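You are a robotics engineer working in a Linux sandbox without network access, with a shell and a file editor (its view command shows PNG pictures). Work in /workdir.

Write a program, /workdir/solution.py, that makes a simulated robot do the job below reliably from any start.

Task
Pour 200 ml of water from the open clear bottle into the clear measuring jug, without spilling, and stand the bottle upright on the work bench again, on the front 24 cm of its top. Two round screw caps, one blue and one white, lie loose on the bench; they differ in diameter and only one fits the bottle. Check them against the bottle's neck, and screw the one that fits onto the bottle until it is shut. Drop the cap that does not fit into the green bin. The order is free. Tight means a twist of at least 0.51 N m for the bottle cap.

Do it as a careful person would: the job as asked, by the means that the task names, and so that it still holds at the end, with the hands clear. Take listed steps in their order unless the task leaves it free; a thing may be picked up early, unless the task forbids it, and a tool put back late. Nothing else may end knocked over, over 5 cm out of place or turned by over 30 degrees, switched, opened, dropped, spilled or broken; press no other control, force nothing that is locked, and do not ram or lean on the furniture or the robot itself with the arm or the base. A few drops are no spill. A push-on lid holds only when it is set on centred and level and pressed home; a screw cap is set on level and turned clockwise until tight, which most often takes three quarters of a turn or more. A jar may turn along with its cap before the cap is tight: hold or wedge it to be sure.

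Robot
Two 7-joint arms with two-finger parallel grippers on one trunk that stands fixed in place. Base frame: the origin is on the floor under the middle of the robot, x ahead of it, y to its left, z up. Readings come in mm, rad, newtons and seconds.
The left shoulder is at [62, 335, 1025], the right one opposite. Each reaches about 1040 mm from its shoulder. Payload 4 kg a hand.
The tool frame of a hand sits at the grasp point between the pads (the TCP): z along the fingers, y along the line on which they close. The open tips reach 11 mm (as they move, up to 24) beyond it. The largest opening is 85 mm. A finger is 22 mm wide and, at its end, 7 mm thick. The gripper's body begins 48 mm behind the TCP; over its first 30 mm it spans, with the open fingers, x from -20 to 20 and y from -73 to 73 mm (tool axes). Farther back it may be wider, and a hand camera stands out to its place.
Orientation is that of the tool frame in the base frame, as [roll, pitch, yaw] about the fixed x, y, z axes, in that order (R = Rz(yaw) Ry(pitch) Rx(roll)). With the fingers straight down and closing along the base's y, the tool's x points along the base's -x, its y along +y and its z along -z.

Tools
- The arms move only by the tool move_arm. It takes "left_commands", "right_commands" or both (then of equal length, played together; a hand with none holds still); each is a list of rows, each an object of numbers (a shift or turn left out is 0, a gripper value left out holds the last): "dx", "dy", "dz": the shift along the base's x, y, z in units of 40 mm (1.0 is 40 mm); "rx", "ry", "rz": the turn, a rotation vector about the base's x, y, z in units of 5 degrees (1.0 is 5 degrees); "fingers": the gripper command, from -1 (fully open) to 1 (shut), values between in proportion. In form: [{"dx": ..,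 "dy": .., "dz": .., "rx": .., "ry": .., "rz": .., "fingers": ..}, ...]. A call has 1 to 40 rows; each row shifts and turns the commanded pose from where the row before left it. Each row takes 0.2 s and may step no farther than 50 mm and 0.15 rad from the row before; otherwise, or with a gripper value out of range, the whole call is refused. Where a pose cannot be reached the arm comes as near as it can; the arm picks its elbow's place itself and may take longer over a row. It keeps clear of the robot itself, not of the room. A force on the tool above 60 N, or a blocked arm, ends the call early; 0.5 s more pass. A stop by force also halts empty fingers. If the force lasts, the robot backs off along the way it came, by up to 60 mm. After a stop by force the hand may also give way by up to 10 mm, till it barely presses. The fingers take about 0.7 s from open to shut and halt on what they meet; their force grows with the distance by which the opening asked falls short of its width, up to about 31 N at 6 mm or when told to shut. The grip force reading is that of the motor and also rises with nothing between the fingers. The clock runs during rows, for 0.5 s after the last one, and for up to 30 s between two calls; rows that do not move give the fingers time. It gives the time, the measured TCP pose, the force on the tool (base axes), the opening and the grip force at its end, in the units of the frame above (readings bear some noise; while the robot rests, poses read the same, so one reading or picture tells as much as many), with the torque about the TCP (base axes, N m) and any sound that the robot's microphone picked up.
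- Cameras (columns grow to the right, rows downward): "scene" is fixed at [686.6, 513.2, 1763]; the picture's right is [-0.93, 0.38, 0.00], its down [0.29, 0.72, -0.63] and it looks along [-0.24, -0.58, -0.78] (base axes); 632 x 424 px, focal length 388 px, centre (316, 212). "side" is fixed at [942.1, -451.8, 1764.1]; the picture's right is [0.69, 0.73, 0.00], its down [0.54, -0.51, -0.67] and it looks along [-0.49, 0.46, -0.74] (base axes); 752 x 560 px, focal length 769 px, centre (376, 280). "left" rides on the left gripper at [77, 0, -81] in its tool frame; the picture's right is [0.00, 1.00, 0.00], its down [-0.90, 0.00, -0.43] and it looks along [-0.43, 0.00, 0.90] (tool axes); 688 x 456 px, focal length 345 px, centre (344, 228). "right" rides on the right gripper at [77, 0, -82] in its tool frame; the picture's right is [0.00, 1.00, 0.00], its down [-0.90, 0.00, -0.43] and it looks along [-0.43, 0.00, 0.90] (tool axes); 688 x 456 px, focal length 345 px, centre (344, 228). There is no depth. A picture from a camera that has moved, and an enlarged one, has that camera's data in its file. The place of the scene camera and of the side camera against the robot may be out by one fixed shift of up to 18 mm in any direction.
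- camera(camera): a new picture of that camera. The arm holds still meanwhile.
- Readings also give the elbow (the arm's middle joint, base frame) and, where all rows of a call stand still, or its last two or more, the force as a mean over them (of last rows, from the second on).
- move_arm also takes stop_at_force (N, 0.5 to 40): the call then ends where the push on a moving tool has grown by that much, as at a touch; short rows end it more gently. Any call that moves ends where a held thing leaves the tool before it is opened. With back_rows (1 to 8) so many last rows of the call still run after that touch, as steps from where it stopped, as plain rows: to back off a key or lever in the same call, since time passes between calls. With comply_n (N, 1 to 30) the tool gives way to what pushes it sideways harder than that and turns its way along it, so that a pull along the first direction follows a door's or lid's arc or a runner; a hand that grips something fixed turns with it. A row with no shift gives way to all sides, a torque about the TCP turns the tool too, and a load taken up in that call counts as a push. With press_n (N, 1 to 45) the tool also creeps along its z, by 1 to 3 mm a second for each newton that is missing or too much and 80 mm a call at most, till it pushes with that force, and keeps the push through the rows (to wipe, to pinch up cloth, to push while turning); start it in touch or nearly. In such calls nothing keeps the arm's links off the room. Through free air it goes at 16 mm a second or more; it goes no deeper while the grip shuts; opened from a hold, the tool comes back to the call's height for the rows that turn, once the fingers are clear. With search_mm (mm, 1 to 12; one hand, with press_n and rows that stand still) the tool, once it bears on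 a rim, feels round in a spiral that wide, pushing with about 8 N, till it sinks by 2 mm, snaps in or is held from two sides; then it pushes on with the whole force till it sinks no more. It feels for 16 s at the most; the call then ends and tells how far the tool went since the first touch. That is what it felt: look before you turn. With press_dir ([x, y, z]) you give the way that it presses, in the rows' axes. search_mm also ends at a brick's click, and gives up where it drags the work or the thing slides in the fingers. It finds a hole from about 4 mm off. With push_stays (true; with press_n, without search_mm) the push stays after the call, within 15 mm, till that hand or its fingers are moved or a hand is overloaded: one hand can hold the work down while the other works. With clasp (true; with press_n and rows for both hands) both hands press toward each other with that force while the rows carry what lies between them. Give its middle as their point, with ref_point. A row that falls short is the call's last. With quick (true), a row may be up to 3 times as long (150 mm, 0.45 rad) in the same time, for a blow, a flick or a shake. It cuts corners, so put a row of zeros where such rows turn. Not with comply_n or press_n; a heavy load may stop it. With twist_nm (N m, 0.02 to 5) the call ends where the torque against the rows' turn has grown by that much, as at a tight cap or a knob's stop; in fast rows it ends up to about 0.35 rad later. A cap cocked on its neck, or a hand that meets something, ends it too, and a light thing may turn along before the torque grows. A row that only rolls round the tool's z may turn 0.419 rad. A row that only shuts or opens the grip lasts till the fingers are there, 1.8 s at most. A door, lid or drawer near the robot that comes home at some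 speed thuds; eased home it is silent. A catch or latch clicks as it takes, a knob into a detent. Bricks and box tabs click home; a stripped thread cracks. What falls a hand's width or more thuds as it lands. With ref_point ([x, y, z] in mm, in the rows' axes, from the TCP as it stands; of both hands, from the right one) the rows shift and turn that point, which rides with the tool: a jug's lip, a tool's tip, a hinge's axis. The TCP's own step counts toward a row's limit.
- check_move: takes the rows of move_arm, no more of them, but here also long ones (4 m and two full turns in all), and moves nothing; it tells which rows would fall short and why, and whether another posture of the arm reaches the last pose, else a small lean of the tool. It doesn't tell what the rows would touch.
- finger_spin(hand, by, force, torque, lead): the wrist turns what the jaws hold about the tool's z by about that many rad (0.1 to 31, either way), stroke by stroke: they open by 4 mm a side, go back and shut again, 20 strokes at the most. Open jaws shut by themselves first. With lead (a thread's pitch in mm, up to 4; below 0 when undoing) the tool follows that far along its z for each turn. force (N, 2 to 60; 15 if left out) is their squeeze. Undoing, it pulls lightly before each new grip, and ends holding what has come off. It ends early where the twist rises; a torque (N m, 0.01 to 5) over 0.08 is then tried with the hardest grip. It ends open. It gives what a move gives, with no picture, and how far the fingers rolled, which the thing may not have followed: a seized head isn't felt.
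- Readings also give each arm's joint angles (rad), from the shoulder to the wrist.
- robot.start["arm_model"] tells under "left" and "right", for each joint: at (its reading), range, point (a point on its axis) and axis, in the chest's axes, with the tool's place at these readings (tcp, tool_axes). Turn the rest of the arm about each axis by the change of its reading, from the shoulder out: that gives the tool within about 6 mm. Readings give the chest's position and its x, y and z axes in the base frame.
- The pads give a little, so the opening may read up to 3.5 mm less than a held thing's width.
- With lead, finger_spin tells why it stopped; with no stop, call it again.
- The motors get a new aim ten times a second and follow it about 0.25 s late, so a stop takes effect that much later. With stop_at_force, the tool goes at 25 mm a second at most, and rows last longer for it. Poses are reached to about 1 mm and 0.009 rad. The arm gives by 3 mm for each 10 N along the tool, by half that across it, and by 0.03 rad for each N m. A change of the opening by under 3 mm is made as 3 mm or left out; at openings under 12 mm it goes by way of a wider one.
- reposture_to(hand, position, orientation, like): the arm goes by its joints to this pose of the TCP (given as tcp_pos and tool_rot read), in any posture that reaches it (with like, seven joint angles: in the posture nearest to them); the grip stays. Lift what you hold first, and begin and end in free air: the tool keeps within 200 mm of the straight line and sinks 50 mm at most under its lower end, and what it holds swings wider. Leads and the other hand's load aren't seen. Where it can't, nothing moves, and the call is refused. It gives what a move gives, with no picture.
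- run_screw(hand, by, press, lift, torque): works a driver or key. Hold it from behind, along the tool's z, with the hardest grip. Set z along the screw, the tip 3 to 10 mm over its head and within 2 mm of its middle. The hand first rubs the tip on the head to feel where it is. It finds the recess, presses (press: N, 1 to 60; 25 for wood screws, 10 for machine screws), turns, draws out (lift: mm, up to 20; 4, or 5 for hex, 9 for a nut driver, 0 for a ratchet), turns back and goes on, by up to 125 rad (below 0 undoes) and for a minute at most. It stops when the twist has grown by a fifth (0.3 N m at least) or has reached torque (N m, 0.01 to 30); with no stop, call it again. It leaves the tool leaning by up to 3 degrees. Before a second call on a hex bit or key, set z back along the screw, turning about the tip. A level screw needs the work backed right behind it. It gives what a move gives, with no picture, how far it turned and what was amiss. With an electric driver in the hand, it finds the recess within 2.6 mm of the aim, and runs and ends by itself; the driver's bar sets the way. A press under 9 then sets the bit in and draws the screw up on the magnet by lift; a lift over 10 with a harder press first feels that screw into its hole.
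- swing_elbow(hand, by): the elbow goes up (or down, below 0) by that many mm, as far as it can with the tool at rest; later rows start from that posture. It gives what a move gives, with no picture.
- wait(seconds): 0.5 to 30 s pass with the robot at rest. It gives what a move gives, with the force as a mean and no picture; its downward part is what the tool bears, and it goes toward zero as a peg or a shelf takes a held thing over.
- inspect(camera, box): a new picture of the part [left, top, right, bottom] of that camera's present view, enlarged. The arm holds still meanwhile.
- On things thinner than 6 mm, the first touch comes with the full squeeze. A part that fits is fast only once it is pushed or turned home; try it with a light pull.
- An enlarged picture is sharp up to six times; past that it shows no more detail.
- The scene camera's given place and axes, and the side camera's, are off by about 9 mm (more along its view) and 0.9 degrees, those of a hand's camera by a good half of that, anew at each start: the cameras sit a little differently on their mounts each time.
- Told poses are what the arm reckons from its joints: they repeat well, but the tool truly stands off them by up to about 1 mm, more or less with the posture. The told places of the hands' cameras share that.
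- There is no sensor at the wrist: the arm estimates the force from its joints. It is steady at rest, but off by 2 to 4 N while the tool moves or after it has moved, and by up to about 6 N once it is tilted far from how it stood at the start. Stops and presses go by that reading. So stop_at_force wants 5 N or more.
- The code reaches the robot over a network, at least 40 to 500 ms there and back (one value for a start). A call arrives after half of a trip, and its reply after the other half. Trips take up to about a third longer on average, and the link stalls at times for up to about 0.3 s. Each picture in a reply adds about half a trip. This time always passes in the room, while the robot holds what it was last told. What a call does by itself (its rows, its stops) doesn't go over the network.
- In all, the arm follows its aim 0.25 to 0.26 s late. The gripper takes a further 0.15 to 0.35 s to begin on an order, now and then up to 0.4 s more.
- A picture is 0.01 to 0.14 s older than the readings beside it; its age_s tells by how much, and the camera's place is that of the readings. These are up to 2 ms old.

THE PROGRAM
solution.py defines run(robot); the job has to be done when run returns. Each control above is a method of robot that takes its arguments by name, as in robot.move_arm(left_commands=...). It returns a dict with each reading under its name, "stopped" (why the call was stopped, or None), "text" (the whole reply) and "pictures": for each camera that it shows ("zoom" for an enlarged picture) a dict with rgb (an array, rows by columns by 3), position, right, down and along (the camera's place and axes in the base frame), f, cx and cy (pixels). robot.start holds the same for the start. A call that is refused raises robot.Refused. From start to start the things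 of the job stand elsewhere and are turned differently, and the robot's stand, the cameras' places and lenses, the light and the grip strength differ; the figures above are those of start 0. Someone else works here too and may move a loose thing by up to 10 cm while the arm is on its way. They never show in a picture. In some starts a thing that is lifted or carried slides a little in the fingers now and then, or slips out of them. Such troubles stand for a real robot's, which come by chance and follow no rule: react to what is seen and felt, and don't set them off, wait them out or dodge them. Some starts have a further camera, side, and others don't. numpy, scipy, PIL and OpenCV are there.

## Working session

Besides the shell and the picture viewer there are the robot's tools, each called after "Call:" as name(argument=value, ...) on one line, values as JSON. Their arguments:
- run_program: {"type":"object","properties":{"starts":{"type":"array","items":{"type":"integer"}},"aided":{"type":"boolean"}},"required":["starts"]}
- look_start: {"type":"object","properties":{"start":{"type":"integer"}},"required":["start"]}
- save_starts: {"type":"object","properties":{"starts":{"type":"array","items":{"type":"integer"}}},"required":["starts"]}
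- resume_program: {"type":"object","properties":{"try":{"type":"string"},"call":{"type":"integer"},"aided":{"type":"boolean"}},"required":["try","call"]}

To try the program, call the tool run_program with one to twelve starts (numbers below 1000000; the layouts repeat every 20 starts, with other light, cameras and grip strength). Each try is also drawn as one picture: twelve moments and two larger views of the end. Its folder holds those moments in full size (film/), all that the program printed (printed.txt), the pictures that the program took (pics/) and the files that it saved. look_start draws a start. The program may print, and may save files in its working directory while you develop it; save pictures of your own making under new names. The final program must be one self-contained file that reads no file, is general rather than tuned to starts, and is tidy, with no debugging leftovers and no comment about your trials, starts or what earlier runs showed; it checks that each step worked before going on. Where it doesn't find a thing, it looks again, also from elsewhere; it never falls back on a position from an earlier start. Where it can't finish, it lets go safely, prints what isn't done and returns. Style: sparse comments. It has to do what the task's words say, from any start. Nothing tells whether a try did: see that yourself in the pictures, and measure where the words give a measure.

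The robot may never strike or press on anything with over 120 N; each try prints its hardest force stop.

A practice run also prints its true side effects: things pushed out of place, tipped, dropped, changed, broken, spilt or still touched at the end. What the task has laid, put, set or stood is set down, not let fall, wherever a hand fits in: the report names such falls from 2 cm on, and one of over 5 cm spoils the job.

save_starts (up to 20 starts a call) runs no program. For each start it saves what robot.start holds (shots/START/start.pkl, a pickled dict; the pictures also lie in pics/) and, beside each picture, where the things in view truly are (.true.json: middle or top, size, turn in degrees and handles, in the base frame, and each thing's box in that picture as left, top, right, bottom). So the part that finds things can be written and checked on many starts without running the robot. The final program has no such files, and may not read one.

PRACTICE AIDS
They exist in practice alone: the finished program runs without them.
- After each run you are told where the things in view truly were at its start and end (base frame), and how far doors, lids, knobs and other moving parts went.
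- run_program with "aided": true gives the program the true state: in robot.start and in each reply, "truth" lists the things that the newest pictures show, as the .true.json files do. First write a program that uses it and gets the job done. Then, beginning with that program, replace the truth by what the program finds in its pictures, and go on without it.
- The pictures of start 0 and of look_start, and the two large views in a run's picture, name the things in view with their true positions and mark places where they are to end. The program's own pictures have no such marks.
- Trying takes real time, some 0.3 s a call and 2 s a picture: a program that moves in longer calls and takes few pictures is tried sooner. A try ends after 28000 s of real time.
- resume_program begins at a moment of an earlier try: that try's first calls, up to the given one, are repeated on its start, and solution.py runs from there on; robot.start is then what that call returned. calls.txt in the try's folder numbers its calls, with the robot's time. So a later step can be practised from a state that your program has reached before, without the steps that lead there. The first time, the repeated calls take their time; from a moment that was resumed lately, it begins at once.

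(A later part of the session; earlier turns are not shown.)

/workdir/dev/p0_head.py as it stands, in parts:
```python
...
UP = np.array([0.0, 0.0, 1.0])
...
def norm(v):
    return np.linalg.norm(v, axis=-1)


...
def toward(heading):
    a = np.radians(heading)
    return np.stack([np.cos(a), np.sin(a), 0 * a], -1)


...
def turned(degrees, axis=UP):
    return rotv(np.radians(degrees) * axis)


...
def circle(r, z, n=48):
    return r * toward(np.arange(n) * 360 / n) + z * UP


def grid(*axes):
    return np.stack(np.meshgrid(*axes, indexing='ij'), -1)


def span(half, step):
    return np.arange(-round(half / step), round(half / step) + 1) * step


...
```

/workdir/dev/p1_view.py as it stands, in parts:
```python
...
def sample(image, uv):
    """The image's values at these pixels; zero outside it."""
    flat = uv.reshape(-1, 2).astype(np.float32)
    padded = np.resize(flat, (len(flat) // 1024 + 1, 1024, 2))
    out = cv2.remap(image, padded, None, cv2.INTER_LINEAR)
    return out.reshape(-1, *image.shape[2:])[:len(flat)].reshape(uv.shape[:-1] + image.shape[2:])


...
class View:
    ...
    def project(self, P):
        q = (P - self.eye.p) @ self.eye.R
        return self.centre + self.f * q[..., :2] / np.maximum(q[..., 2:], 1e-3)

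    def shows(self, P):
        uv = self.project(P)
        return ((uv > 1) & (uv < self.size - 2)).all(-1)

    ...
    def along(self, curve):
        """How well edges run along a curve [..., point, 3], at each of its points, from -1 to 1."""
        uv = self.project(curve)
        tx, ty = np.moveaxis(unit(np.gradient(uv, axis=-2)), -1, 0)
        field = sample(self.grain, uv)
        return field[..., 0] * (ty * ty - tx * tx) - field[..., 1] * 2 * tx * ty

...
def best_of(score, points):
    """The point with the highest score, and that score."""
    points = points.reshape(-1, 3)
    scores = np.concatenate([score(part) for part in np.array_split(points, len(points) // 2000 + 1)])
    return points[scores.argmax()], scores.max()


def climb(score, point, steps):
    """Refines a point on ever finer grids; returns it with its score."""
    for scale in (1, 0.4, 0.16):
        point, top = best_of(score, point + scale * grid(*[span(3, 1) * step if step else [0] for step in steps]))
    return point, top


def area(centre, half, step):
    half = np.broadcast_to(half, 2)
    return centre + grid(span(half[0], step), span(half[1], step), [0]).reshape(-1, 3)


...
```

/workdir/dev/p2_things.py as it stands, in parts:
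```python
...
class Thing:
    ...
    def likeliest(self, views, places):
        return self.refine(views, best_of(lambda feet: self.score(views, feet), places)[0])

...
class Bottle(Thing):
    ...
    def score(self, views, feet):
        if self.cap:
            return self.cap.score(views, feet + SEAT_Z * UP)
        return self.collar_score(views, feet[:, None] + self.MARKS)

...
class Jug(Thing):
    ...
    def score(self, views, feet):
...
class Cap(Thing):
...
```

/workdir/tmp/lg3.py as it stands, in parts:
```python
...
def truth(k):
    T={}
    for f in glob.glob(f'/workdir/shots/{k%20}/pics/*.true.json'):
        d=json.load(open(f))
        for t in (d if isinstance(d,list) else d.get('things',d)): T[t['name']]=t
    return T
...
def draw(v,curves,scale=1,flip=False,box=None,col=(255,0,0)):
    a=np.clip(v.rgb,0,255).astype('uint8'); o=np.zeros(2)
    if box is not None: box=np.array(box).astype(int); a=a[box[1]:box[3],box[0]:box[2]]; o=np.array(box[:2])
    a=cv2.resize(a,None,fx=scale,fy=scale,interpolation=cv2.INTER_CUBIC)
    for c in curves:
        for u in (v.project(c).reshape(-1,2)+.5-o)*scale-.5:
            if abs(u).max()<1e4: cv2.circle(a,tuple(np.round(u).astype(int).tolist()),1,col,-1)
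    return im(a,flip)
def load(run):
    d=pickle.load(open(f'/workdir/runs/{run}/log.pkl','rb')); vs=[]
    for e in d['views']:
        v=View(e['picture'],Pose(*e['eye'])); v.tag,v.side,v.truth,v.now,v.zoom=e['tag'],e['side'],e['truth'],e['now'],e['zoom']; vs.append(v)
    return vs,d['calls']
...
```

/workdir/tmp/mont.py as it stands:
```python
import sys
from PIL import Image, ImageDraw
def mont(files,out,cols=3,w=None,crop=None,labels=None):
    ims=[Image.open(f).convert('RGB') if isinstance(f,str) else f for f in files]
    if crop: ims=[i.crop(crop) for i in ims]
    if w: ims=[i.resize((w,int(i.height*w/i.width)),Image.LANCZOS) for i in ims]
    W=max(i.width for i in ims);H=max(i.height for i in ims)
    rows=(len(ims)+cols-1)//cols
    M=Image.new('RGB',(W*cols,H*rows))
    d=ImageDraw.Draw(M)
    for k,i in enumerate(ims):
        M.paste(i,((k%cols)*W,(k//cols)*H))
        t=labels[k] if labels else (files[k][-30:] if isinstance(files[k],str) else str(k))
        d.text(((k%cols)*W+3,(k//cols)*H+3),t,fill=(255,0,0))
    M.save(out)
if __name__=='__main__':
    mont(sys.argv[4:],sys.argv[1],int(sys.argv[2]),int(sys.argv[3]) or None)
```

Call:
run_program(starts=[16,18,19,15,13,5,12,3], aided=true)

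```text
start 16: the program ran to its end; ended at 493 s after 293 calls; force stops 0; side effects: none; picture: runs/015_start16/film.png
truly, at the start (base frame, mm): water bottle middle [566.0, -26.0, 979.0], turned 22.0 degrees; measuring jug middle [566.0, -296.0, 952.0], turned -159.0 degrees; bench front edge top [500.0, -100.0, 880.0], turned 180.0 degrees; canister cap middle [480.0, -80.0, 888.0], turned 180.0 degrees; passed bin middle [786.0, 170.0, 910.0], turned 177.0 degrees; bottle cap middle [480.0, 120.0, 888.0], turned 180.0 degrees
truly, at the end (base frame, mm): water bottle middle [486.0, 299.0, 979.0], turned 13.0 degrees; measuring jug middle [494.0, -240.0, 952.0], turned -159.0 degrees; bench front edge top [500.0, -100.0, 880.0], turned 180.0 degrees; canister cap middle [805.0, 167.0, 892.0], turned 109.0 degrees; passed bin middle [786.0, 170.0, 910.0], turned 177.0 degrees; bottle cap middle [486.0, 299.0, 1074.0], turned -49.0 degrees; tester power switch middle [697.0, -390.0, 966.0], turned to 0.0 degrees (shut 0.0, open 90.0); green start button middle [695.0, -210.0, 961.0], slid to -0.0 (shut 0.0, open 4.0); rework bin middle [730.0, 335.0, 910.0], turned 180.0 degrees; test probes middle [842.0, -297.0, 960.0], slid to -0.0 (shut 0.0, open 3.0)
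truly, parts that move: yellow read button slides from 0 (shut) to 4 (open) mm: -0 at the start, -0 to -0 on the way, -0 at the end; green start button slides from 0 (shut) to 4 (open) mm: -0 at the start, -0 to -0 on the way, -0 at the end; tester power switch turns from 0 (shut) to 90 (open) degrees: 0 at the start, 0 to 0 on the way, 0 at the end; tester lid turns from 0 (shut) to 100 (open) degrees: 100 at the start, 100 to 100 on the way, 100 at the end; test probes slides from 0 (shut) to 3 (open) mm: -0 at the start, -0 to -0 on the way, -0 at the end
The collar of the neck is 42 mm wide: the blue cap (41 mm) fits, the white cap (48 mm) does not.
Trouble: the jug is not seen where it was.
Poured 200 ml.
The job is done.

start 18: the program ran to its end; ended at 838 s after 488 calls; force stops 0; side effects: none; picture: runs/015_start18/film.png
truly, at the start (base frame, mm): water bottle middle [561.0, -7.0, 979.0], turned -79.0 degrees; measuring jug middle [557.0, -264.0, 952.0], turned -10.0 degrees; bench front edge top [500.0, -50.0, 880.0], turned 180.0 degrees; canister cap middle [480.0, -30.0, 888.0], turned 180.0 degrees; passed bin middle [674.0, 174.0, 910.0], turned 32.0 degrees; bottle cap middle [480.0, 170.0, 888.0], turned 180.0 degrees; green start button middle [695.0, -160.0, 961.0], slid to -0.0 (shut 0.0, open 4.0)
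truly, at the end (base frame, mm): water bottle middle [487.0, 340.0, 979.0], turned -100.0 degrees; measuring jug middle [557.0, -264.0, 952.0], turned -10.0 degrees; bench front edge top [500.0, -50.0, 880.0], turned 180.0 degrees; canister cap middle [587.0, 109.0, 904.0], turned -125.0 degrees; passed bin middle [674.0, 174.0, 910.0], turned 32.0 degrees; bottle cap middle [487.0, 340.0, 1074.0], turned -59.0 degrees; tester power switch middle [697.0, -340.0, 966.0], turned to 0.0 degrees (shut 0.0, open 90.0); rework bin middle [730.0, 385.0, 910.0], turned 180.0 degrees; green start button middle [695.0, -160.0, 961.0], slid to -0.0 (shut 0.0, open 4.0)
truly, parts that move: green start button slides from 0 (shut) to 4 (open) mm: -0 at the start, -0 to -0 on the way, -0 at the end; yellow read button slides from 0 (shut) to 4 (open) mm: -0 at the start, -0 to -0 on the way, -0 at the end; tester power switch turns from 0 (shut) to 90 (open) degrees: 0 at the start, 0 to 0 on the way, 0 at the end; tester lid turns from 0 (shut) to 100 (open) degrees: 100 at the start, 100 to 100 on the way, 100 at the end; test probes slides from 0 (shut) to 3 (open) mm: -0 at the start, -0 to -0 on the way, -0 at the end
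The collar of the neck is 42 mm wide: the blue cap (41 mm) fits, the white cap (48 mm) does not.
Poured 206 ml.
Trouble: the white cap has slipped out of the hand.
Trouble: the left hand has no clear way.
Trouble: the left hand has no clear way.
Trouble: the left hand has no clear way.
Trouble: the left hand has no clear way.
Not done: putting the other cap into the bin.

start 19: the program ran to its end; ended at 417 s after 234 calls; force stops 0; side effects: none; picture: runs/015_start19/film.png
truly, at the start (base frame, mm): water bottle middle [577.0, -38.0, 979.0], turned -25.0 degrees; measuring jug middle [573.0, -274.0, 952.0], turned 35.0 degrees; bench front edge top [500.0, -100.0, 880.0], turned 180.0 degrees; canister cap middle [480.0, -80.0, 888.0], turned 180.0 degrees; passed bin middle [670.0, 182.0, 910.0], turned -92.0 degrees; bottle cap middle [480.0, 120.0, 888.0], turned 180.0 degrees
truly, at the end (base frame, mm): water bottle middle [487.0, 321.0, 979.0], turned -40.0 degrees; measuring jug middle [573.0, -274.0, 952.0], turned 35.0 degrees; bench front edge top [500.0, -100.0, 880.0], turned 180.0 degrees; canister cap middle [670.0, 181.0, 892.0], turned -179.0 degrees; passed bin middle [670.0, 182.0, 910.0], turned -92.0 degrees; bottle cap middle [487.0, 321.0, 1073.0], turned -55.0 degrees; tester power switch middle [697.0, -390.0, 966.0], turned to 0.0 degrees (shut 0.0, open 90.0); green start button middle [695.0, -210.0, 961.0], slid to -0.0 (shut 0.0, open 4.0); rework bin middle [730.0, 335.0, 910.0], turned 180.0 degrees; test probes middle [842.0, -297.0, 960.0], slid to -0.0 (shut 0.0, open 3.0)
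truly, parts that move: yellow read button slides from 0 (shut) to 4 (open) mm: -0 at the start, -0 to -0 on the way, -0 at the end; green start button slides from 0 (shut) to 4 (open) mm: -0 at the start, -0 to -0 on the way, -0 at the end; tester power switch turns from 0 (shut) to 90 (open) degrees: 0 at the start, 0 to 0 on the way, 0 at the end; tester lid turns from 0 (shut) to 100 (open) degrees: 100 at the start, 100 to 100 on the way, 100 at the end; test probes slides from 0 (shut) to 3 (open) mm: -0 at the start, -0 to -0 on the way, -0 at the end
The collar of the neck is 42 mm wide: the blue cap (41 mm) fits, the white cap (48 mm) does not.
Poured 197 ml.
The job is done.

start 15: the program ran to its end; ended at 430 s after 235 calls; force stops 0; side effects: none; picture: runs/015_start15/film.png
truly, at the start (base frame, mm): water bottle middle [571.0, -32.0, 979.0], turned 180.0 degrees; measuring jug middle [577.0, -226.0, 952.0], turned 119.0 degrees; bench front edge top [500.0, -50.0, 880.0], turned 180.0 degrees; canister cap middle [480.0, -30.0, 888.0], turned 180.0 degrees; passed bin middle [654.0, 204.0, 910.0], turned -159.0 degrees; bottle cap middle [480.0, 170.0, 888.0], turned 180.0 degrees; green start button middle [695.0, -160.0, 961.0], slid to -0.0 (shut 0.0, open 4.0)
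truly, at the end (base frame, mm): water bottle middle [488.0, 362.0, 979.0], turned 173.0 degrees; measuring jug middle [577.0, -226.0, 952.0], turned 119.0 degrees; bench front edge top [500.0, -50.0, 880.0], turned 180.0 degrees; canister cap middle [655.0, 203.0, 892.0], turned 149.0 degrees; passed bin middle [654.0, 204.0, 910.0], turned -159.0 degrees; bottle cap middle [488.0, 362.0, 1073.0], turned -56.0 degrees; tester power switch middle [697.0, -340.0, 966.0], turned to 0.0 degrees (shut 0.0, open 90.0); green start button middle [695.0, -160.0, 961.0], slid to -0.0 (shut 0.0, open 4.0); rework bin middle [730.0, 385.0, 910.0], turned 180.0 degrees
truly, parts that move: green start button slides from 0 (shut) to 4 (open) mm: -0 at the start, -0 to -0 on the way, -0 at the end; yellow read button slides from 0 (shut) to 4 (open) mm: -0 at the start, -0 to -0 on the way, -0 at the end; tester power switch turns from 0 (shut) to 90 (open) degrees: 0 at the start, 0 to 0 on the way, 0 at the end; tester lid turns from 0 (shut) to 100 (open) degrees: 100 at the start, 100 to 100 on the way, 100 at the end; test probes slides from 0 (shut) to 3 (open) mm: -0 at the start, -0 to -0 on the way, -0 at the end
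The collar of the neck is 41 mm wide: the blue cap (41 mm) fits, the white cap (48 mm) does not.
Poured 199 ml.
The job is done.

start 13: the program ran to its end; ended at 408 s after 238 calls; force stops 0; side effects: none; picture: runs/015_start13/film.png
truly, at the start (base frame, mm): water bottle middle [536.0, 73.0, 979.0], turned -93.0 degrees; measuring jug middle [518.0, -191.0, 952.0], turned 25.0 degrees; bench front edge top [450.0, -50.0, 880.0], turned 180.0 degrees; canister cap middle [430.0, -30.0, 888.0], turned 180.0 degrees; passed bin middle [680.0, 250.0, 910.0], turned 180.0 degrees; bottle cap middle [430.0, 170.0, 888.0], turned 180.0 degrees; green start button middle [645.0, -160.0, 961.0], slid to -0.0 (shut 0.0, open 4.0); tester power switch middle [647.0, -340.0, 966.0], turned to 0.0 degrees (shut 0.0, open 90.0)
truly, at the end (base frame, mm): water bottle middle [437.0, 341.0, 979.0], turned -101.0 degrees; measuring jug middle [518.0, -191.0, 952.0], turned 25.0 degrees; bench front edge top [450.0, -50.0, 880.0], turned 180.0 degrees; canister cap middle [680.0, 249.0, 892.0], turned 127.0 degrees; passed bin middle [680.0, 250.0, 910.0], turned 180.0 degrees; bottle cap middle [437.0, 341.0, 1073.0], turned -49.0 degrees; tester power switch middle [647.0, -340.0, 966.0], turned to 0.0 degrees (shut 0.0, open 90.0); green start button middle [645.0, -160.0, 961.0], slid to -0.0 (shut 0.0, open 4.0); rework bin middle [680.0, 385.0, 910.0], turned 180.0 degrees; test probes middle [792.0, -247.0, 960.0], slid to -0.0 (shut 0.0, open 3.0); circuit board middle [667.0, -599.0, 918.0], turned 179.0 degrees
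truly, parts that move: green start button slides from 0 (shut) to 4 (open) mm: -0 at the start, -0 to -0 on the way, -0 at the end; tester power switch turns from 0 (shut) to 90 (open) degrees: 0 at the start, 0 to 0 on the way, 0 at the end; yellow read button slides from 0 (shut) to 4 (open) mm: -0 at the start, -0 to -0 on the way, -0 at the end; tester lid turns from 0 (shut) to 100 (open) degrees: 100 at the start, 100 to 100 on the way, 100 at the end; test probes slides from 0 (shut) to 3 (open) mm: -0 at the start, -0 to -0 on the way, -0 at the end
The collar of the neck is 42 mm wide: the blue cap (41 mm) fits, the white cap (48 mm) does not.
Poured 201 ml.
The job is done.

start 5: the program ran to its end; ended at 389 s after 243 calls; force stops 0; side effects: none; picture: runs/015_start5/film.png
truly, at the start (base frame, mm): water bottle middle [600.0, -8.0, 979.0], turned -122.0 degrees; measuring jug middle [589.0, -228.0, 952.0], turned 88.0 degrees; bench front edge top [500.0, -50.0, 880.0], turned 180.0 degrees; canister cap middle [480.0, -30.0, 888.0], turned 180.0 degrees; passed bin middle [731.0, 215.0, 910.0], turned -150.0 degrees; bottle cap middle [480.0, 170.0, 888.0], turned 180.0 degrees; green start button middle [695.0, -160.0, 961.0], slid to -0.0 (shut 0.0, open 4.0)
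truly, at the end (base frame, mm): water bottle middle [486.0, 343.0, 979.0], turned -130.0 degrees; measuring jug middle [589.0, -228.0, 952.0], turned 88.0 degrees; bench front edge top [500.0, -50.0, 880.0], turned 180.0 degrees; canister cap middle [750.0, 225.0, 892.0], turned 166.0 degrees; passed bin middle [731.0, 215.0, 910.0], turned -150.0 degrees; bottle cap middle [486.0, 343.0, 1073.0], turned -52.0 degrees; tester power switch middle [697.0, -340.0, 966.0], turned to 0.0 degrees (shut 0.0, open 90.0); green start button middle [695.0, -160.0, 961.0], slid to -0.0 (shut 0.0, open 4.0); rework bin middle [730.0, 385.0, 910.0], turned 180.0 degrees
truly, parts that move: green start button slides from 0 (shut) to 4 (open) mm: -0 at the start, -0 to -0 on the way, -0 at the end; yellow read button slides from 0 (shut) to 4 (open) mm: -0 at the start, -0 to -0 on the way, -0 at the end; tester power switch turns from 0 (shut) to 90 (open) degrees: 0 at the start, 0 to 0 on the way, 0 at the end; tester lid turns from 0 (shut) to 100 (open) degrees: 100 at the start, 100 to 100 on the way, 100 at the end; test probes slides from 0 (shut) to 3 (open) mm: -0 at the start, -0 to -0 on the way, -0 at the end
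The collar of the neck is 41 mm wide: the blue cap (41 mm) fits, the white cap (48 mm) does not.
Poured 196 ml.
The job is done.

start 12: the program ran to its end; ended at 420 s after 234 calls; force stops 0; side effects: none; picture: runs/015_start12/film.png
truly, at the start (base frame, mm): water bottle middle [597.0, 1.0, 979.0], turned 28.0 degrees; measuring jug middle [562.0, -228.0, 952.0], turned 133.0 degrees; bench front edge top [500.0, -50.0, 880.0], turned 180.0 degrees; canister cap middle [480.0, -30.0, 888.0], turned 180.0 degrees; passed bin middle [646.0, 215.0, 910.0], turned -101.0 degrees; bottle cap middle [480.0, 170.0, 888.0], turned 180.0 degrees; green start button middle [695.0, -160.0, 961.0], slid to -0.0 (shut 0.0, open 4.0)
truly, at the end (base frame, mm): water bottle middle [486.0, 381.0, 979.0], turned 4.0 degrees; measuring jug middle [562.0, -228.0, 952.0], turned 133.0 degrees; bench front edge top [500.0, -50.0, 880.0], turned 180.0 degrees; canister cap middle [651.0, 211.0, 892.0], turned 174.0 degrees; passed bin middle [646.0, 215.0, 910.0], turned -101.0 degrees; bottle cap middle [486.0, 381.0, 1073.0], turned -48.0 degrees; tester power switch middle [697.0, -340.0, 966.0], turned to 0.0 degrees (shut 0.0, open 90.0); green start button middle [695.0, -160.0, 961.0], slid to -0.0 (shut 0.0, open 4.0); rework bin middle [730.0, 385.0, 910.0], turned 180.0 degrees
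truly, parts that move: green start button slides from 0 (shut) to 4 (open) mm: -0 at the start, -0 to -0 on the way, -0 at the end; yellow read button slides from 0 (shut) to 4 (open) mm: -0 at the start, -0 to -0 on the way, -0 at the end; tester power switch turns from 0 (shut) to 90 (open) degrees: 0 at the start, 0 to 0 on the way, 0 at the end; tester lid turns from 0 (shut) to 100 (open) degrees: 100 at the start, 100 to 100 on the way, 100 at the end; test probes slides from 0 (shut) to 3 (open) mm: -0 at the start, -0 to -0 on the way, -0 at the end
The collar of the neck is 42 mm wide: the blue cap (41 mm) fits, the white cap (48 mm) does not.
Poured 199 ml.
The job is done.

start 3: the program ran to its end; ended at 403 s after 239 calls; force stops 0; side effects: none; picture: runs/015_start3/film.png
truly, at the start (base frame, mm): water bottle middle [492.0, 12.0, 979.0], turned 112.0 degrees; measuring jug middle [540.0, -243.0, 952.0], turned 63.0 degrees; bench front edge top [500.0, -100.0, 880.0], turned 180.0 degrees; canister cap middle [480.0, -80.0, 888.0], turned 180.0 degrees; passed bin middle [680.0, 139.0, 910.0], turned -153.0 degrees; bottle cap middle [480.0, 120.0, 888.0], turned 180.0 degrees; green start button middle [695.0, -210.0, 961.0], slid to -0.0 (shut 0.0, open 4.0)
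truly, at the end (base frame, mm): water bottle middle [486.0, 298.0, 979.0], turned 110.0 degrees; measuring jug middle [540.0, -243.0, 952.0], turned 63.0 degrees; bench front edge top [500.0, -100.0, 880.0], turned 180.0 degrees; canister cap middle [663.0, 130.0, 892.0], turned 88.0 degrees; passed bin middle [680.0, 139.0, 910.0], turned -153.0 degrees; bottle cap middle [486.0, 298.0, 1074.0], turned -55.0 degrees; tester power switch middle [697.0, -390.0, 966.0], turned to 0.0 degrees (shut 0.0, open 90.0); rework bin middle [730.0, 335.0, 910.0], turned 180.0 degrees; test probes middle [842.0, -297.0, 960.0], slid to -0.0 (shut 0.0, open 3.0)
truly, parts that move: green start button slides from 0 (shut) to 4 (open) mm: -0 at the start, -0 to -0 on the way, -0 at the end; yellow read button slides from 0 (shut) to 4 (open) mm: -0 at the start, -0 to -0 on the way, -0 at the end; tester power switch turns from 0 (shut) to 90 (open) degrees: 0 at the start, 0 to 0 on the way, 0 at the end; test probes slides from 0 (shut) to 3 (open) mm: -0 at the start, -0 to -0 on the way, -0 at the end; tester lid turns from 0 (shut) to 100 (open) degrees: 100 at the start, 100 to 100 on the way, 100 at the end
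The collar of the neck is 42 mm wide: the blue cap (41 mm) fits, the white cap (48 mm) does not.
Poured 202 ml.
The job is done.
```

```bash
cd /workdir; cut -c1-220 runs/015_start18/notes.txt | grep -v ' pour [0-9]' ; for s in 16 19 15 13 5 12 3; do echo == $s; grep -E 'still|real|seat|felt|in bin|TROUBLE|MISSED|open side' runs/015_start$s/notes.txt | cut -c1-160; done
```

```text
51.7 #40 survey 879.16 376.0 bottle [-0.2 -0.1] jug [0.  0.1] green bin [-0.4  0.4] blue cap [-0.8 -0.5] white cap [-0.2 -0.4] 350 32.01 [20.6, 23.9]
138.4 #71 bottle slide [2. 0. 0.] 0.6720972
148.2 #76 bottle slide [2. 0. 0.] 0.66627616
154.9 #81 gauge [ 543.4 -261.2  879.9] 0.49
194.1 #116 still 206.19
203.5 #120 bottle slide [2. 0. 0.] 0.67159027
220.0 #124 touch [486.  339.5 894.8]
298.1 #161 open side 1.0521802 0.18
334.1 #180 neck [485.4 338.2 879.2] [ 1.3  0.2 25.3]
340.6 #182 seat True [  0.5   0.  198.1]
347.0 #183 felt [  1.9   1.7 188.8] stopped in row 3 (left hand): it sank and bears again, or is held from two sides; the commanded pose is now the measured one .0, 1024.9]
chest axes: [[1.0, 0.0, 0.0], [0.0, 1.0, 0.0], [0.0, 0.0, 1.0]]
stopped in row 3 (left hand): it sank and bears again, or is held from two sides; the commanded pose is now the measured one
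350.2 #186 cap on neck 0.89 [1.3 1.1 0. ] [  1.5   1.8 204.9] [-1. -1.  0.] tcp [  1.1   1.3 214. ]
383.0 #188 spin the twist at the wrist rose to the torque asked for 4.43 4 [ -0.2  -1.4 211.7] 61.5
396.7 #189 spin the twist at the wrist rose to the torque asked for 0.02 2 [  0.4  -1.2 212.3] 61.5
398.2 #191 cap on neck 0.77 [ 1.3 -0.4  0. ] [ -0.2  -0.5 201.7] [-0.7 -0.   0. ] tcp [  0.4  -1.2 212.3]
448.4 #217 stopped attempt/bin_spare_cap/approach stopped in row 6 (left hand): the held thing left the tool; the commanded pose is now the measured one
448.4 #217 TROUBLE bin_spare_cap the white cap has slipped out of the hand
538.0 #272 surveyed [] [array([ 1.4, -2. ]), array([0. , 0.4]), array([-0.6,  1. ]), None, array([-99.9, 230.8])]
546.3 #276 TROUBLE bin_spare_cap the left hand has no clear way
614.8 #326 surveyed [] [array([0.2, 0.1]), array([-0.2,  0.7]), array([ 0.1, -1.4]), None, array([-99.6, 230.8])]
619.4 #330 TROUBLE bin_spare_cap the left hand has no clear way
688.2 #380 surveyed [] [array([ 1.3, -0.8]), array([0. , 0.7]), array([-0.3,  0.4]), None, array([-99.6, 230.8])]
693.3 #384 TROUBLE bin_spare_cap the left hand has no clear way
763.4 #434 surveyed [] [array([ 1.3, -1.4]), array([0. , 0.4]), array([0.1, 0.3]), None, array([-99.6, 230.6])]
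768.6 #438 TROUBLE bin_spare_cap the left hand has no clear way
837.5 #488 surveyed [] [array([ 1.1, -1.1]), array([0. , 0.7]), array([-0.2,  0.3]), None, array([-99.6, 230.6])]
837.5 #488 real 2263 cpu 38 MB 288 {'wait': 248, 'move_arm': 1252, 'reposture_to': 74, 'inspect': 192, 'check_move': 175, 'camera': 174, 'finger_spin': 105}
== 16
71.9 #47 MISSED attempt/pour/face_jug/approach jug 1.0 0.01 err [ 72.7 -54.5] view 11
71.9 #47 TROUBLE pour the jug is not seen where it was
231.8 #173 still 199.63
328.5 #218 open side 1.0167255 0.19
365.4 #239 seat True [  0.6  -0.4 198.7]
369.4 #240 felt [  1.3   1.  189.2] stopped in row 3 (left hand): it sank and bears again, or is held from two sides; the commanded pose is now the measured one
487.8 #291 in bin 0.94 [18.  -0.9  0. ]
493.0 #293 real 1375 cpu 29 MB 213 {'reposture_to': 44, 'finger_spin': 103, 'wait': 115, 'camera': 83, 'check_move': 42, 'inspect': 130, 'move_arm': 822}
== 19
160.7 #114 still 196.57
257.5 #159 open side 1.0214181 0.09
294.0 #180 seat True [  0.3   0.6 198.6]
297.7 #181 felt [  1.1   1.6 189.1] stopped in row 3 (left hand): it sank and bears again, or is held from two sides; the commanded pose is now the measured one
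413.9 #232 in bin 0.97 [-0.6  1.3  0. ]
417.1 #234 real 1350 cpu 29 MB 200 {'reposture_to': 56, 'move_arm': 791, 'check_move': 44, 'camera': 66, 'finger_spin': 122, 'wait': 107, 'inspect': 121}
== 15
169.4 #116 still 198.56
265.5 #161 open side 1.0347087 0.15
304.3 #182 seat True [  0.5   0.6 189.1]
425.8 #233 in bin 0.96 [-1.1 -0.6  0. ]
429.9 #235 real 1267 cpu 27 MB 201 {'wait': 100, 'reposture_to': 45, 'move_arm': 762, 'finger_spin': 88, 'camera': 70, 'inspect': 125, 'check_move': 42}
== 13
150.5 #118 still 201.46
240.0 #163 open side 1.0231795 0.16
274.2 #184 seat True [  0.7  -0.1 197.9]
292.1 #185 felt [  0.6  -0.1 188.9] None l's z of: [3.665, -3.316]
403.4 #236 in bin 0.96 [-0.6  0.7  0. ]
407.5 #238 real 1357 cpu 29 MB 203 {'check_move': 38, 'finger_spin': 112, 'wait': 97, 'inspect': 104, 'move_arm': 859, 'reposture_to': 47, 'camera': 57}
== 5
149.0 #124 still 196.36
240.2 #169 open side 1.0186708 0.2
275.2 #190 seat True [  0.3   0.3 189.9]
385.7 #241 in bin 0.98 [18.  10.4  0. ]
388.7 #243 real 1296 cpu 30 MB 204 {'check_move': 35, 'inspect': 96, 'camera': 54, 'wait': 95, 'finger_spin': 117, 'reposture_to': 53, 'move_arm': 806}
== 12
164.1 #114 still 198.66
257.5 #159 open side 1.0206614 0.11
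294.5 #180 seat True [ -0.1   0.1 198. ]
298.3 #181 felt [  1.3   0.7 188.7] stopped in row 3 (left hand): it sank and bears again, or is held from two sides; the commanded pose is now the measured one
416.3 #232 in bin 0.95 [ 3.8 -1.8  0. ]
419.4 #234 real 1363 cpu 29 MB 201 {'camera': 69, 'move_arm': 823, 'check_move': 43, 'finger_spin': 110, 'inspect': 128, 'reposture_to': 46, 'wait': 104}
== 3
152.6 #120 still 201.82
248.4 #165 open side 1.0327358 0.11
283.5 #186 seat True [  0.4   0.2 189.7]
397.9 #237 in bin 0.96 [-17.6  -8.2   0. ]
403.2 #239 real 1210 cpu 26 MB 204 {'camera': 65, 'finger_spin': 82, 'wait': 94, 'inspect': 101, 'reposture_to': 54, 'move_arm': 752, 'check_move': 31}
```

View /workdir/runs/015_start18/film.png

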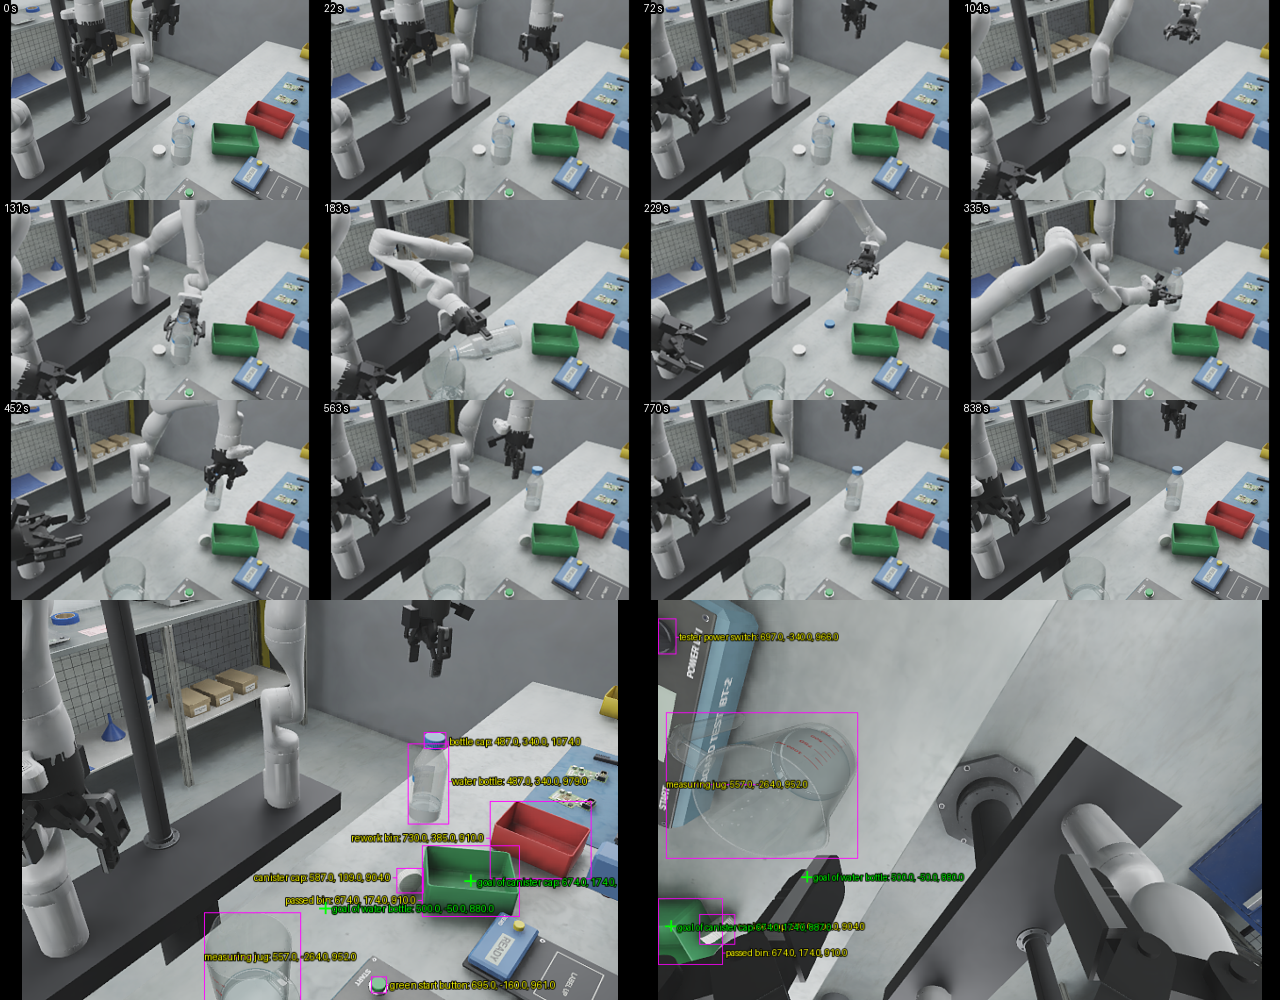

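```bash
cd /workdir; cat > tmp/a1.py <<'E'
from lg3 import *
vs,calls=load('015_start18')
for i,c in enumerate(calls[205:222],205):
    r=c[4]; print(i,c[0],c[1],c[2],len(c[3].get('left_commands',[])),np.round(r.get('left_tcp_pos',0)),r.get('left_grip_width'),r.get('time_s'),[ (t['centre'],t.get('tilt'),t['yaw']) for t in r.get('truth',[]) if t['name']=='canister cap'])
rs=[(i,v) for i,v in enumerate(vs) if 'recover' in v.tag]
print(len(rs), rs[0][0], rs[3][1].truth['canister cap'], rs[3][1].truth['passed bin'])
c=np.array(rs[3][1].truth['canister cap']['centre'])
ims=[]
for i,v in rs[:10]:
    u=v.project(c); print(i,v.side,u,v.shows(c), norm(v.eye.p-c))
    if v.shows(c):
        b=np.r_[np.maximum(u-50,0),np.maximum(u-50,0)+100]
        ims.append(draw(v,[],3,box=b))
mont(ims,'tmp/m1.png',4)
E
cd tmp; python3 a1.py 2>&1 | cut -c1-260; ls tmp/m1.png m1.png 2>/dev/null
```

```text
205 camera left attempt/bin_spare_cap/take_cap/approach 0 0 None None [([480.0, -30.0, 888.0], 0, 180.0)]
206 move_arm left attempt/bin_spare_cap/take_cap/approach 4 [478. -30. 995.] 85.3 428.9 [([480.0, -30.0, 888.0], 0, 180.0)]
207 wait left attempt/bin_spare_cap/take_cap/approach 0 [478. -30. 995.] 85.3 430.4 [([480.0, -30.0, 888.0], 0, 180.0)]
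208 camera left attempt/bin_spare_cap/take_cap/approach 0 0 None None [([480.0, -30.0, 888.0], 0, 180.0)]
209 move_arm left attempt/bin_spare_cap/take_cap/approach 3 [479. -30. 950.] 85.3 434.0 [([480.0, -30.0, 888.0], 0, 180.0)]
210 wait left attempt/bin_spare_cap/take_cap/approach 0 [479. -30. 950.] 85.3 435.6 [([480.0, -30.0, 888.0], 0, 180.0)]
211 camera left attempt/bin_spare_cap/take_cap/approach 0 0 None None [([480.0, -30.0, 888.0], 0, 180.0)]
212 move_arm left attempt/bin_spare_cap/take_cap/approach 3 [480. -30. 905.] 85.3 439.1 [([480.0, -30.0, 888.0], 0, 180.0)]
213 move_arm left attempt/bin_spare_cap/take_cap 1 [480. -30. 906.] 47.7 441.8 [([480.0, -31.0, 888.0], 0, 180.0)]
214 move_arm left attempt/bin_spare_cap/take_cap 11 [ 479.  -30. 1128.] 47.7 445.1 [([479.0, -31.0, 1110.0], 0, 179.0)]
215 check_move left attempt/bin_spare_cap/approach/plan 3 0 None None [([479.0, -31.0, 1110.0], 0, 179.0)]
216 move_arm left attempt/bin_spare_cap/approach 6 [ 598.  153. 1127.] 16.0 448.4 [([589.0, 111.0, 904.0], 90, -124.0)]
217 move_arm right attempt/recover/clear_hands 0 [ 598.  154. 1127.] 0.0 449.5 [([587.0, 109.0, 904.0], 90, -125.0)]
218 move_arm left attempt/recover/clear_hands 1 [ 598.  154. 1127.] 61.9 451.5 [([587.0, 109.0, 904.0], 90, -125.0)]
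219 move_arm left attempt/recover/clear_hands/withdraw 2 [ 598.  154. 1127.] 61.9 452.9 [([587.0, 109.0, 904.0], 90, -125.0)]
220 check_move left attempt/recover/clear_hands/withdraw 2 0 None None [([587.0, 109.0, 904.0], 90, -125.0)]
221 move_arm left attempt/recover/clear_hands/withdraw 11 [ 410.  400. 1199.] 61.9 456.5 [([587.0, 109.0, 904.0], 90, -125.0)]
50 55 {'name': 'canister cap', 'centre': [587.0, 109.0, 904.0], 'size': [48.0, 48.0, 16.0], 'yaw': -125.0, 'tilt': 90, 'foot_top_z': [873.0, 935.0]} {'name': 'passed bin', 'centre': [674.0, 174.0, 910.0], 'size': [160.0, 115.0, 60.0], 'yaw': 32.0, 'tilt': 0, '
55 left [581.47 269.28] True 540.9174087908289
56 left [280.46 215.51] True 382.2941325610509
57 left [328.46 161.01] True 360.6399534932179
58 left [403.98 199.89] True 375.29265557180014
59 left [383.53 263.79] True 401.2213296026609
60 right [ 70.43 376.61] True 706.2047123657183
61 right [608.74 -54.64] False 435.39317519456733
62 right [ 147.18 -122.79] False 420.87200464904936
63 right [ 81.86 305.34] True 530.0231144782639
64 right [338.13 439.47] True 583.1599003062786
Traceback (most recent call last):
  File "/workdir/tmp/a1.py", line 14, in <module>
    mont(ims,'tmp/m1.png',4)
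    ~~~~^^^^^^^^^^^^^^^^^^^^
  File "/workdir/tmp/mont.py", line 15, in mont
    M.save(out)
    ~~~~~~^^^^^
FileNotFoundError: [Errno 2] No such file or directory: 'tmp/m1.png'
m1.png
```

```bash
cd /workdir; python3 tmp/a1.py >/dev/null 2>&1; ls -la tmp/m1.png
```

```text
-rw-r--r-- 1 agent agent 580078 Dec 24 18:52 tmp/m1.png
```

View /workdir/tmp/m1.png

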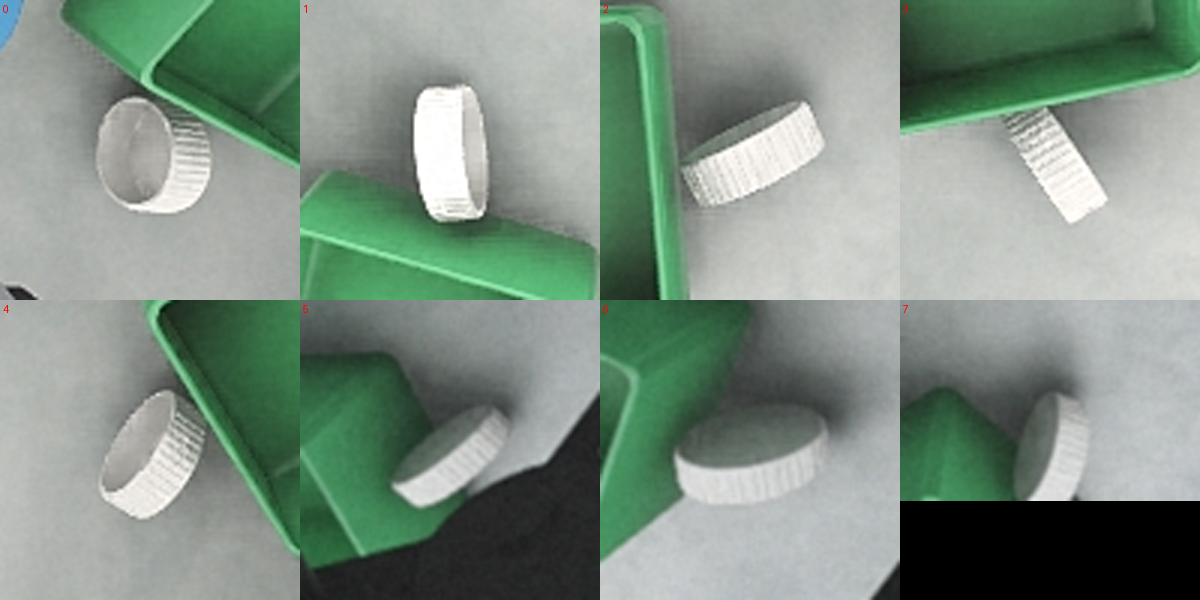

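```bash
cd /workdir; cat > tmp/a2.py <<'E'
from lg3 import *
vs,calls=load('015_start18')
rs=[v for v in vs if 'recover' in v.tag]
def edge_score(cap,views,feet,yaw,parts=False):
    r=cap.radii[0]
    arc=r*toward(span(120,10))[:,[2,1,0]]
    R=turned(yaw)
    rims=np.array([arc+[x,0,r] for x in (-8,8)])@R.T
    lit=(grid([-4,4],span(10,4)+.0,[0]).reshape(-1,3)+(2*r-1)*UP)@R.T
    tot=[]
    for v in views:
        img=getattr(v,cap.colour)
        inside,outside=(np.sort(sample(img,v.project(feet[:,None]+P))) for P in (lit,circle(40,r,12)))
        rim=v.along(feet[:,None,None]+rims).mean((1,2))
        g=inside[:,2]-outside[:,6]
        tot.append((rim,g) if parts else rim*np.clip(2*g,0,1))
    return np.array(tot) if parts else sum(tot)
cap=Cap('white',2); cap.radii=(23.9,); cap.width=48.4
for k in range(0,20,10):
    views=rs[k:k+10]
    places=area(np.array([600,-30,879.2]),(280,690),3)
    t=time.time(); f,s=cap.likeliest(views,places); print('flat',f,s,sum(v.shows(f+cap.MARKS).mean() for v in views),[round(float(cap.score([v],f[None])[0]),2) for v in views],time.time()-t)
    c=np.array([587,109,879.2])
    best=max((climb(lambda F: edge_score(cap,views,F,y),c,(1.5,1.5,0))[::-1]+(y,) for y in range(0,180,5)),key=lambda a:a[0]); print('edge',best)
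    print(edge_score(cap,views,best[1][None],best[2],True)[...,0].T)
    print('flat there',cap.likeliest(views,area(c,40,2)))
    t=time.time()
    far=places[norm(places-c)>60]
    print(max((best_of(lambda F: edge_score(cap,views,F,y),far)[::-1]+(y,) for y in range(0,180,15)),key=lambda a:a[0]),time.time()-t)
    print([round(float(best_of(lambda F: edge_score(cap,views,F,y),area(c+[1.5,1.5,0],30,3))[1]),2) for y in range(0,180,15)])
E
python3 tmp/a2.py
```

```text
flat [487.14 339.84 879.2 ] 1.9989886143147635 5.6875 [0.25, 0.33, 0.29, 0.63, 0.31, 0.0, 0.0, 0.0, 0.19, 0.0] 3.7095141410827637
edge (np.float64(3.4935919902077073), array([586.64, 109.54, 879.2 ]), 145)
[[  0.56   0.56   0.43   0.35   0.51   0.58   0.     0.     0.52   0.47]
 [  1.55   2.77   1.97   1.36   2.33   6.5    0.     0.     5.59 -27.66]]
flat there (array([591.24, 101.12, 879.2 ]), np.float64(1.2088816464799592))
(np.float64(0.9633228258471966), array([702. , 111. , 879.2]), 135) 60.44794487953186
[1.12, 0.78, 0.59, 0.52, 0.65, 0.73, 0.58, 0.78, 1.02, 1.77, 2.83, 1.42]
flat [487.5  339.84 879.2 ] 1.9967842175574944 5.6875 [0.22, 0.33, 0.26, 0.64, 0.36, 0.0, 0.0, 0.0, 0.17, 0.0] 3.5233700275421143
edge (np.float64(3.572906368860232), array([586.76, 109.66, 879.2 ]), 145)
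[[  0.59   0.54   0.44   0.33   0.55   0.57   0.     0.     0.54   0.41]
 [  2.01   3.23   2.21   1.64   2.2    6.69   0.     0.     2.56 -27.19]]
flat there (array([588.64, 102.76, 879.2 ]), np.float64(0.9928439842488526))
(np.float64(0.9369817447514415), array([687. , 261. , 879.2]), 120) 56.52089476585388
[1.13, 0.69, 0.56, 0.49, 0.61, 0.71, 0.64, 0.87, 1.12, 1.84, 2.69, 1.43]
```

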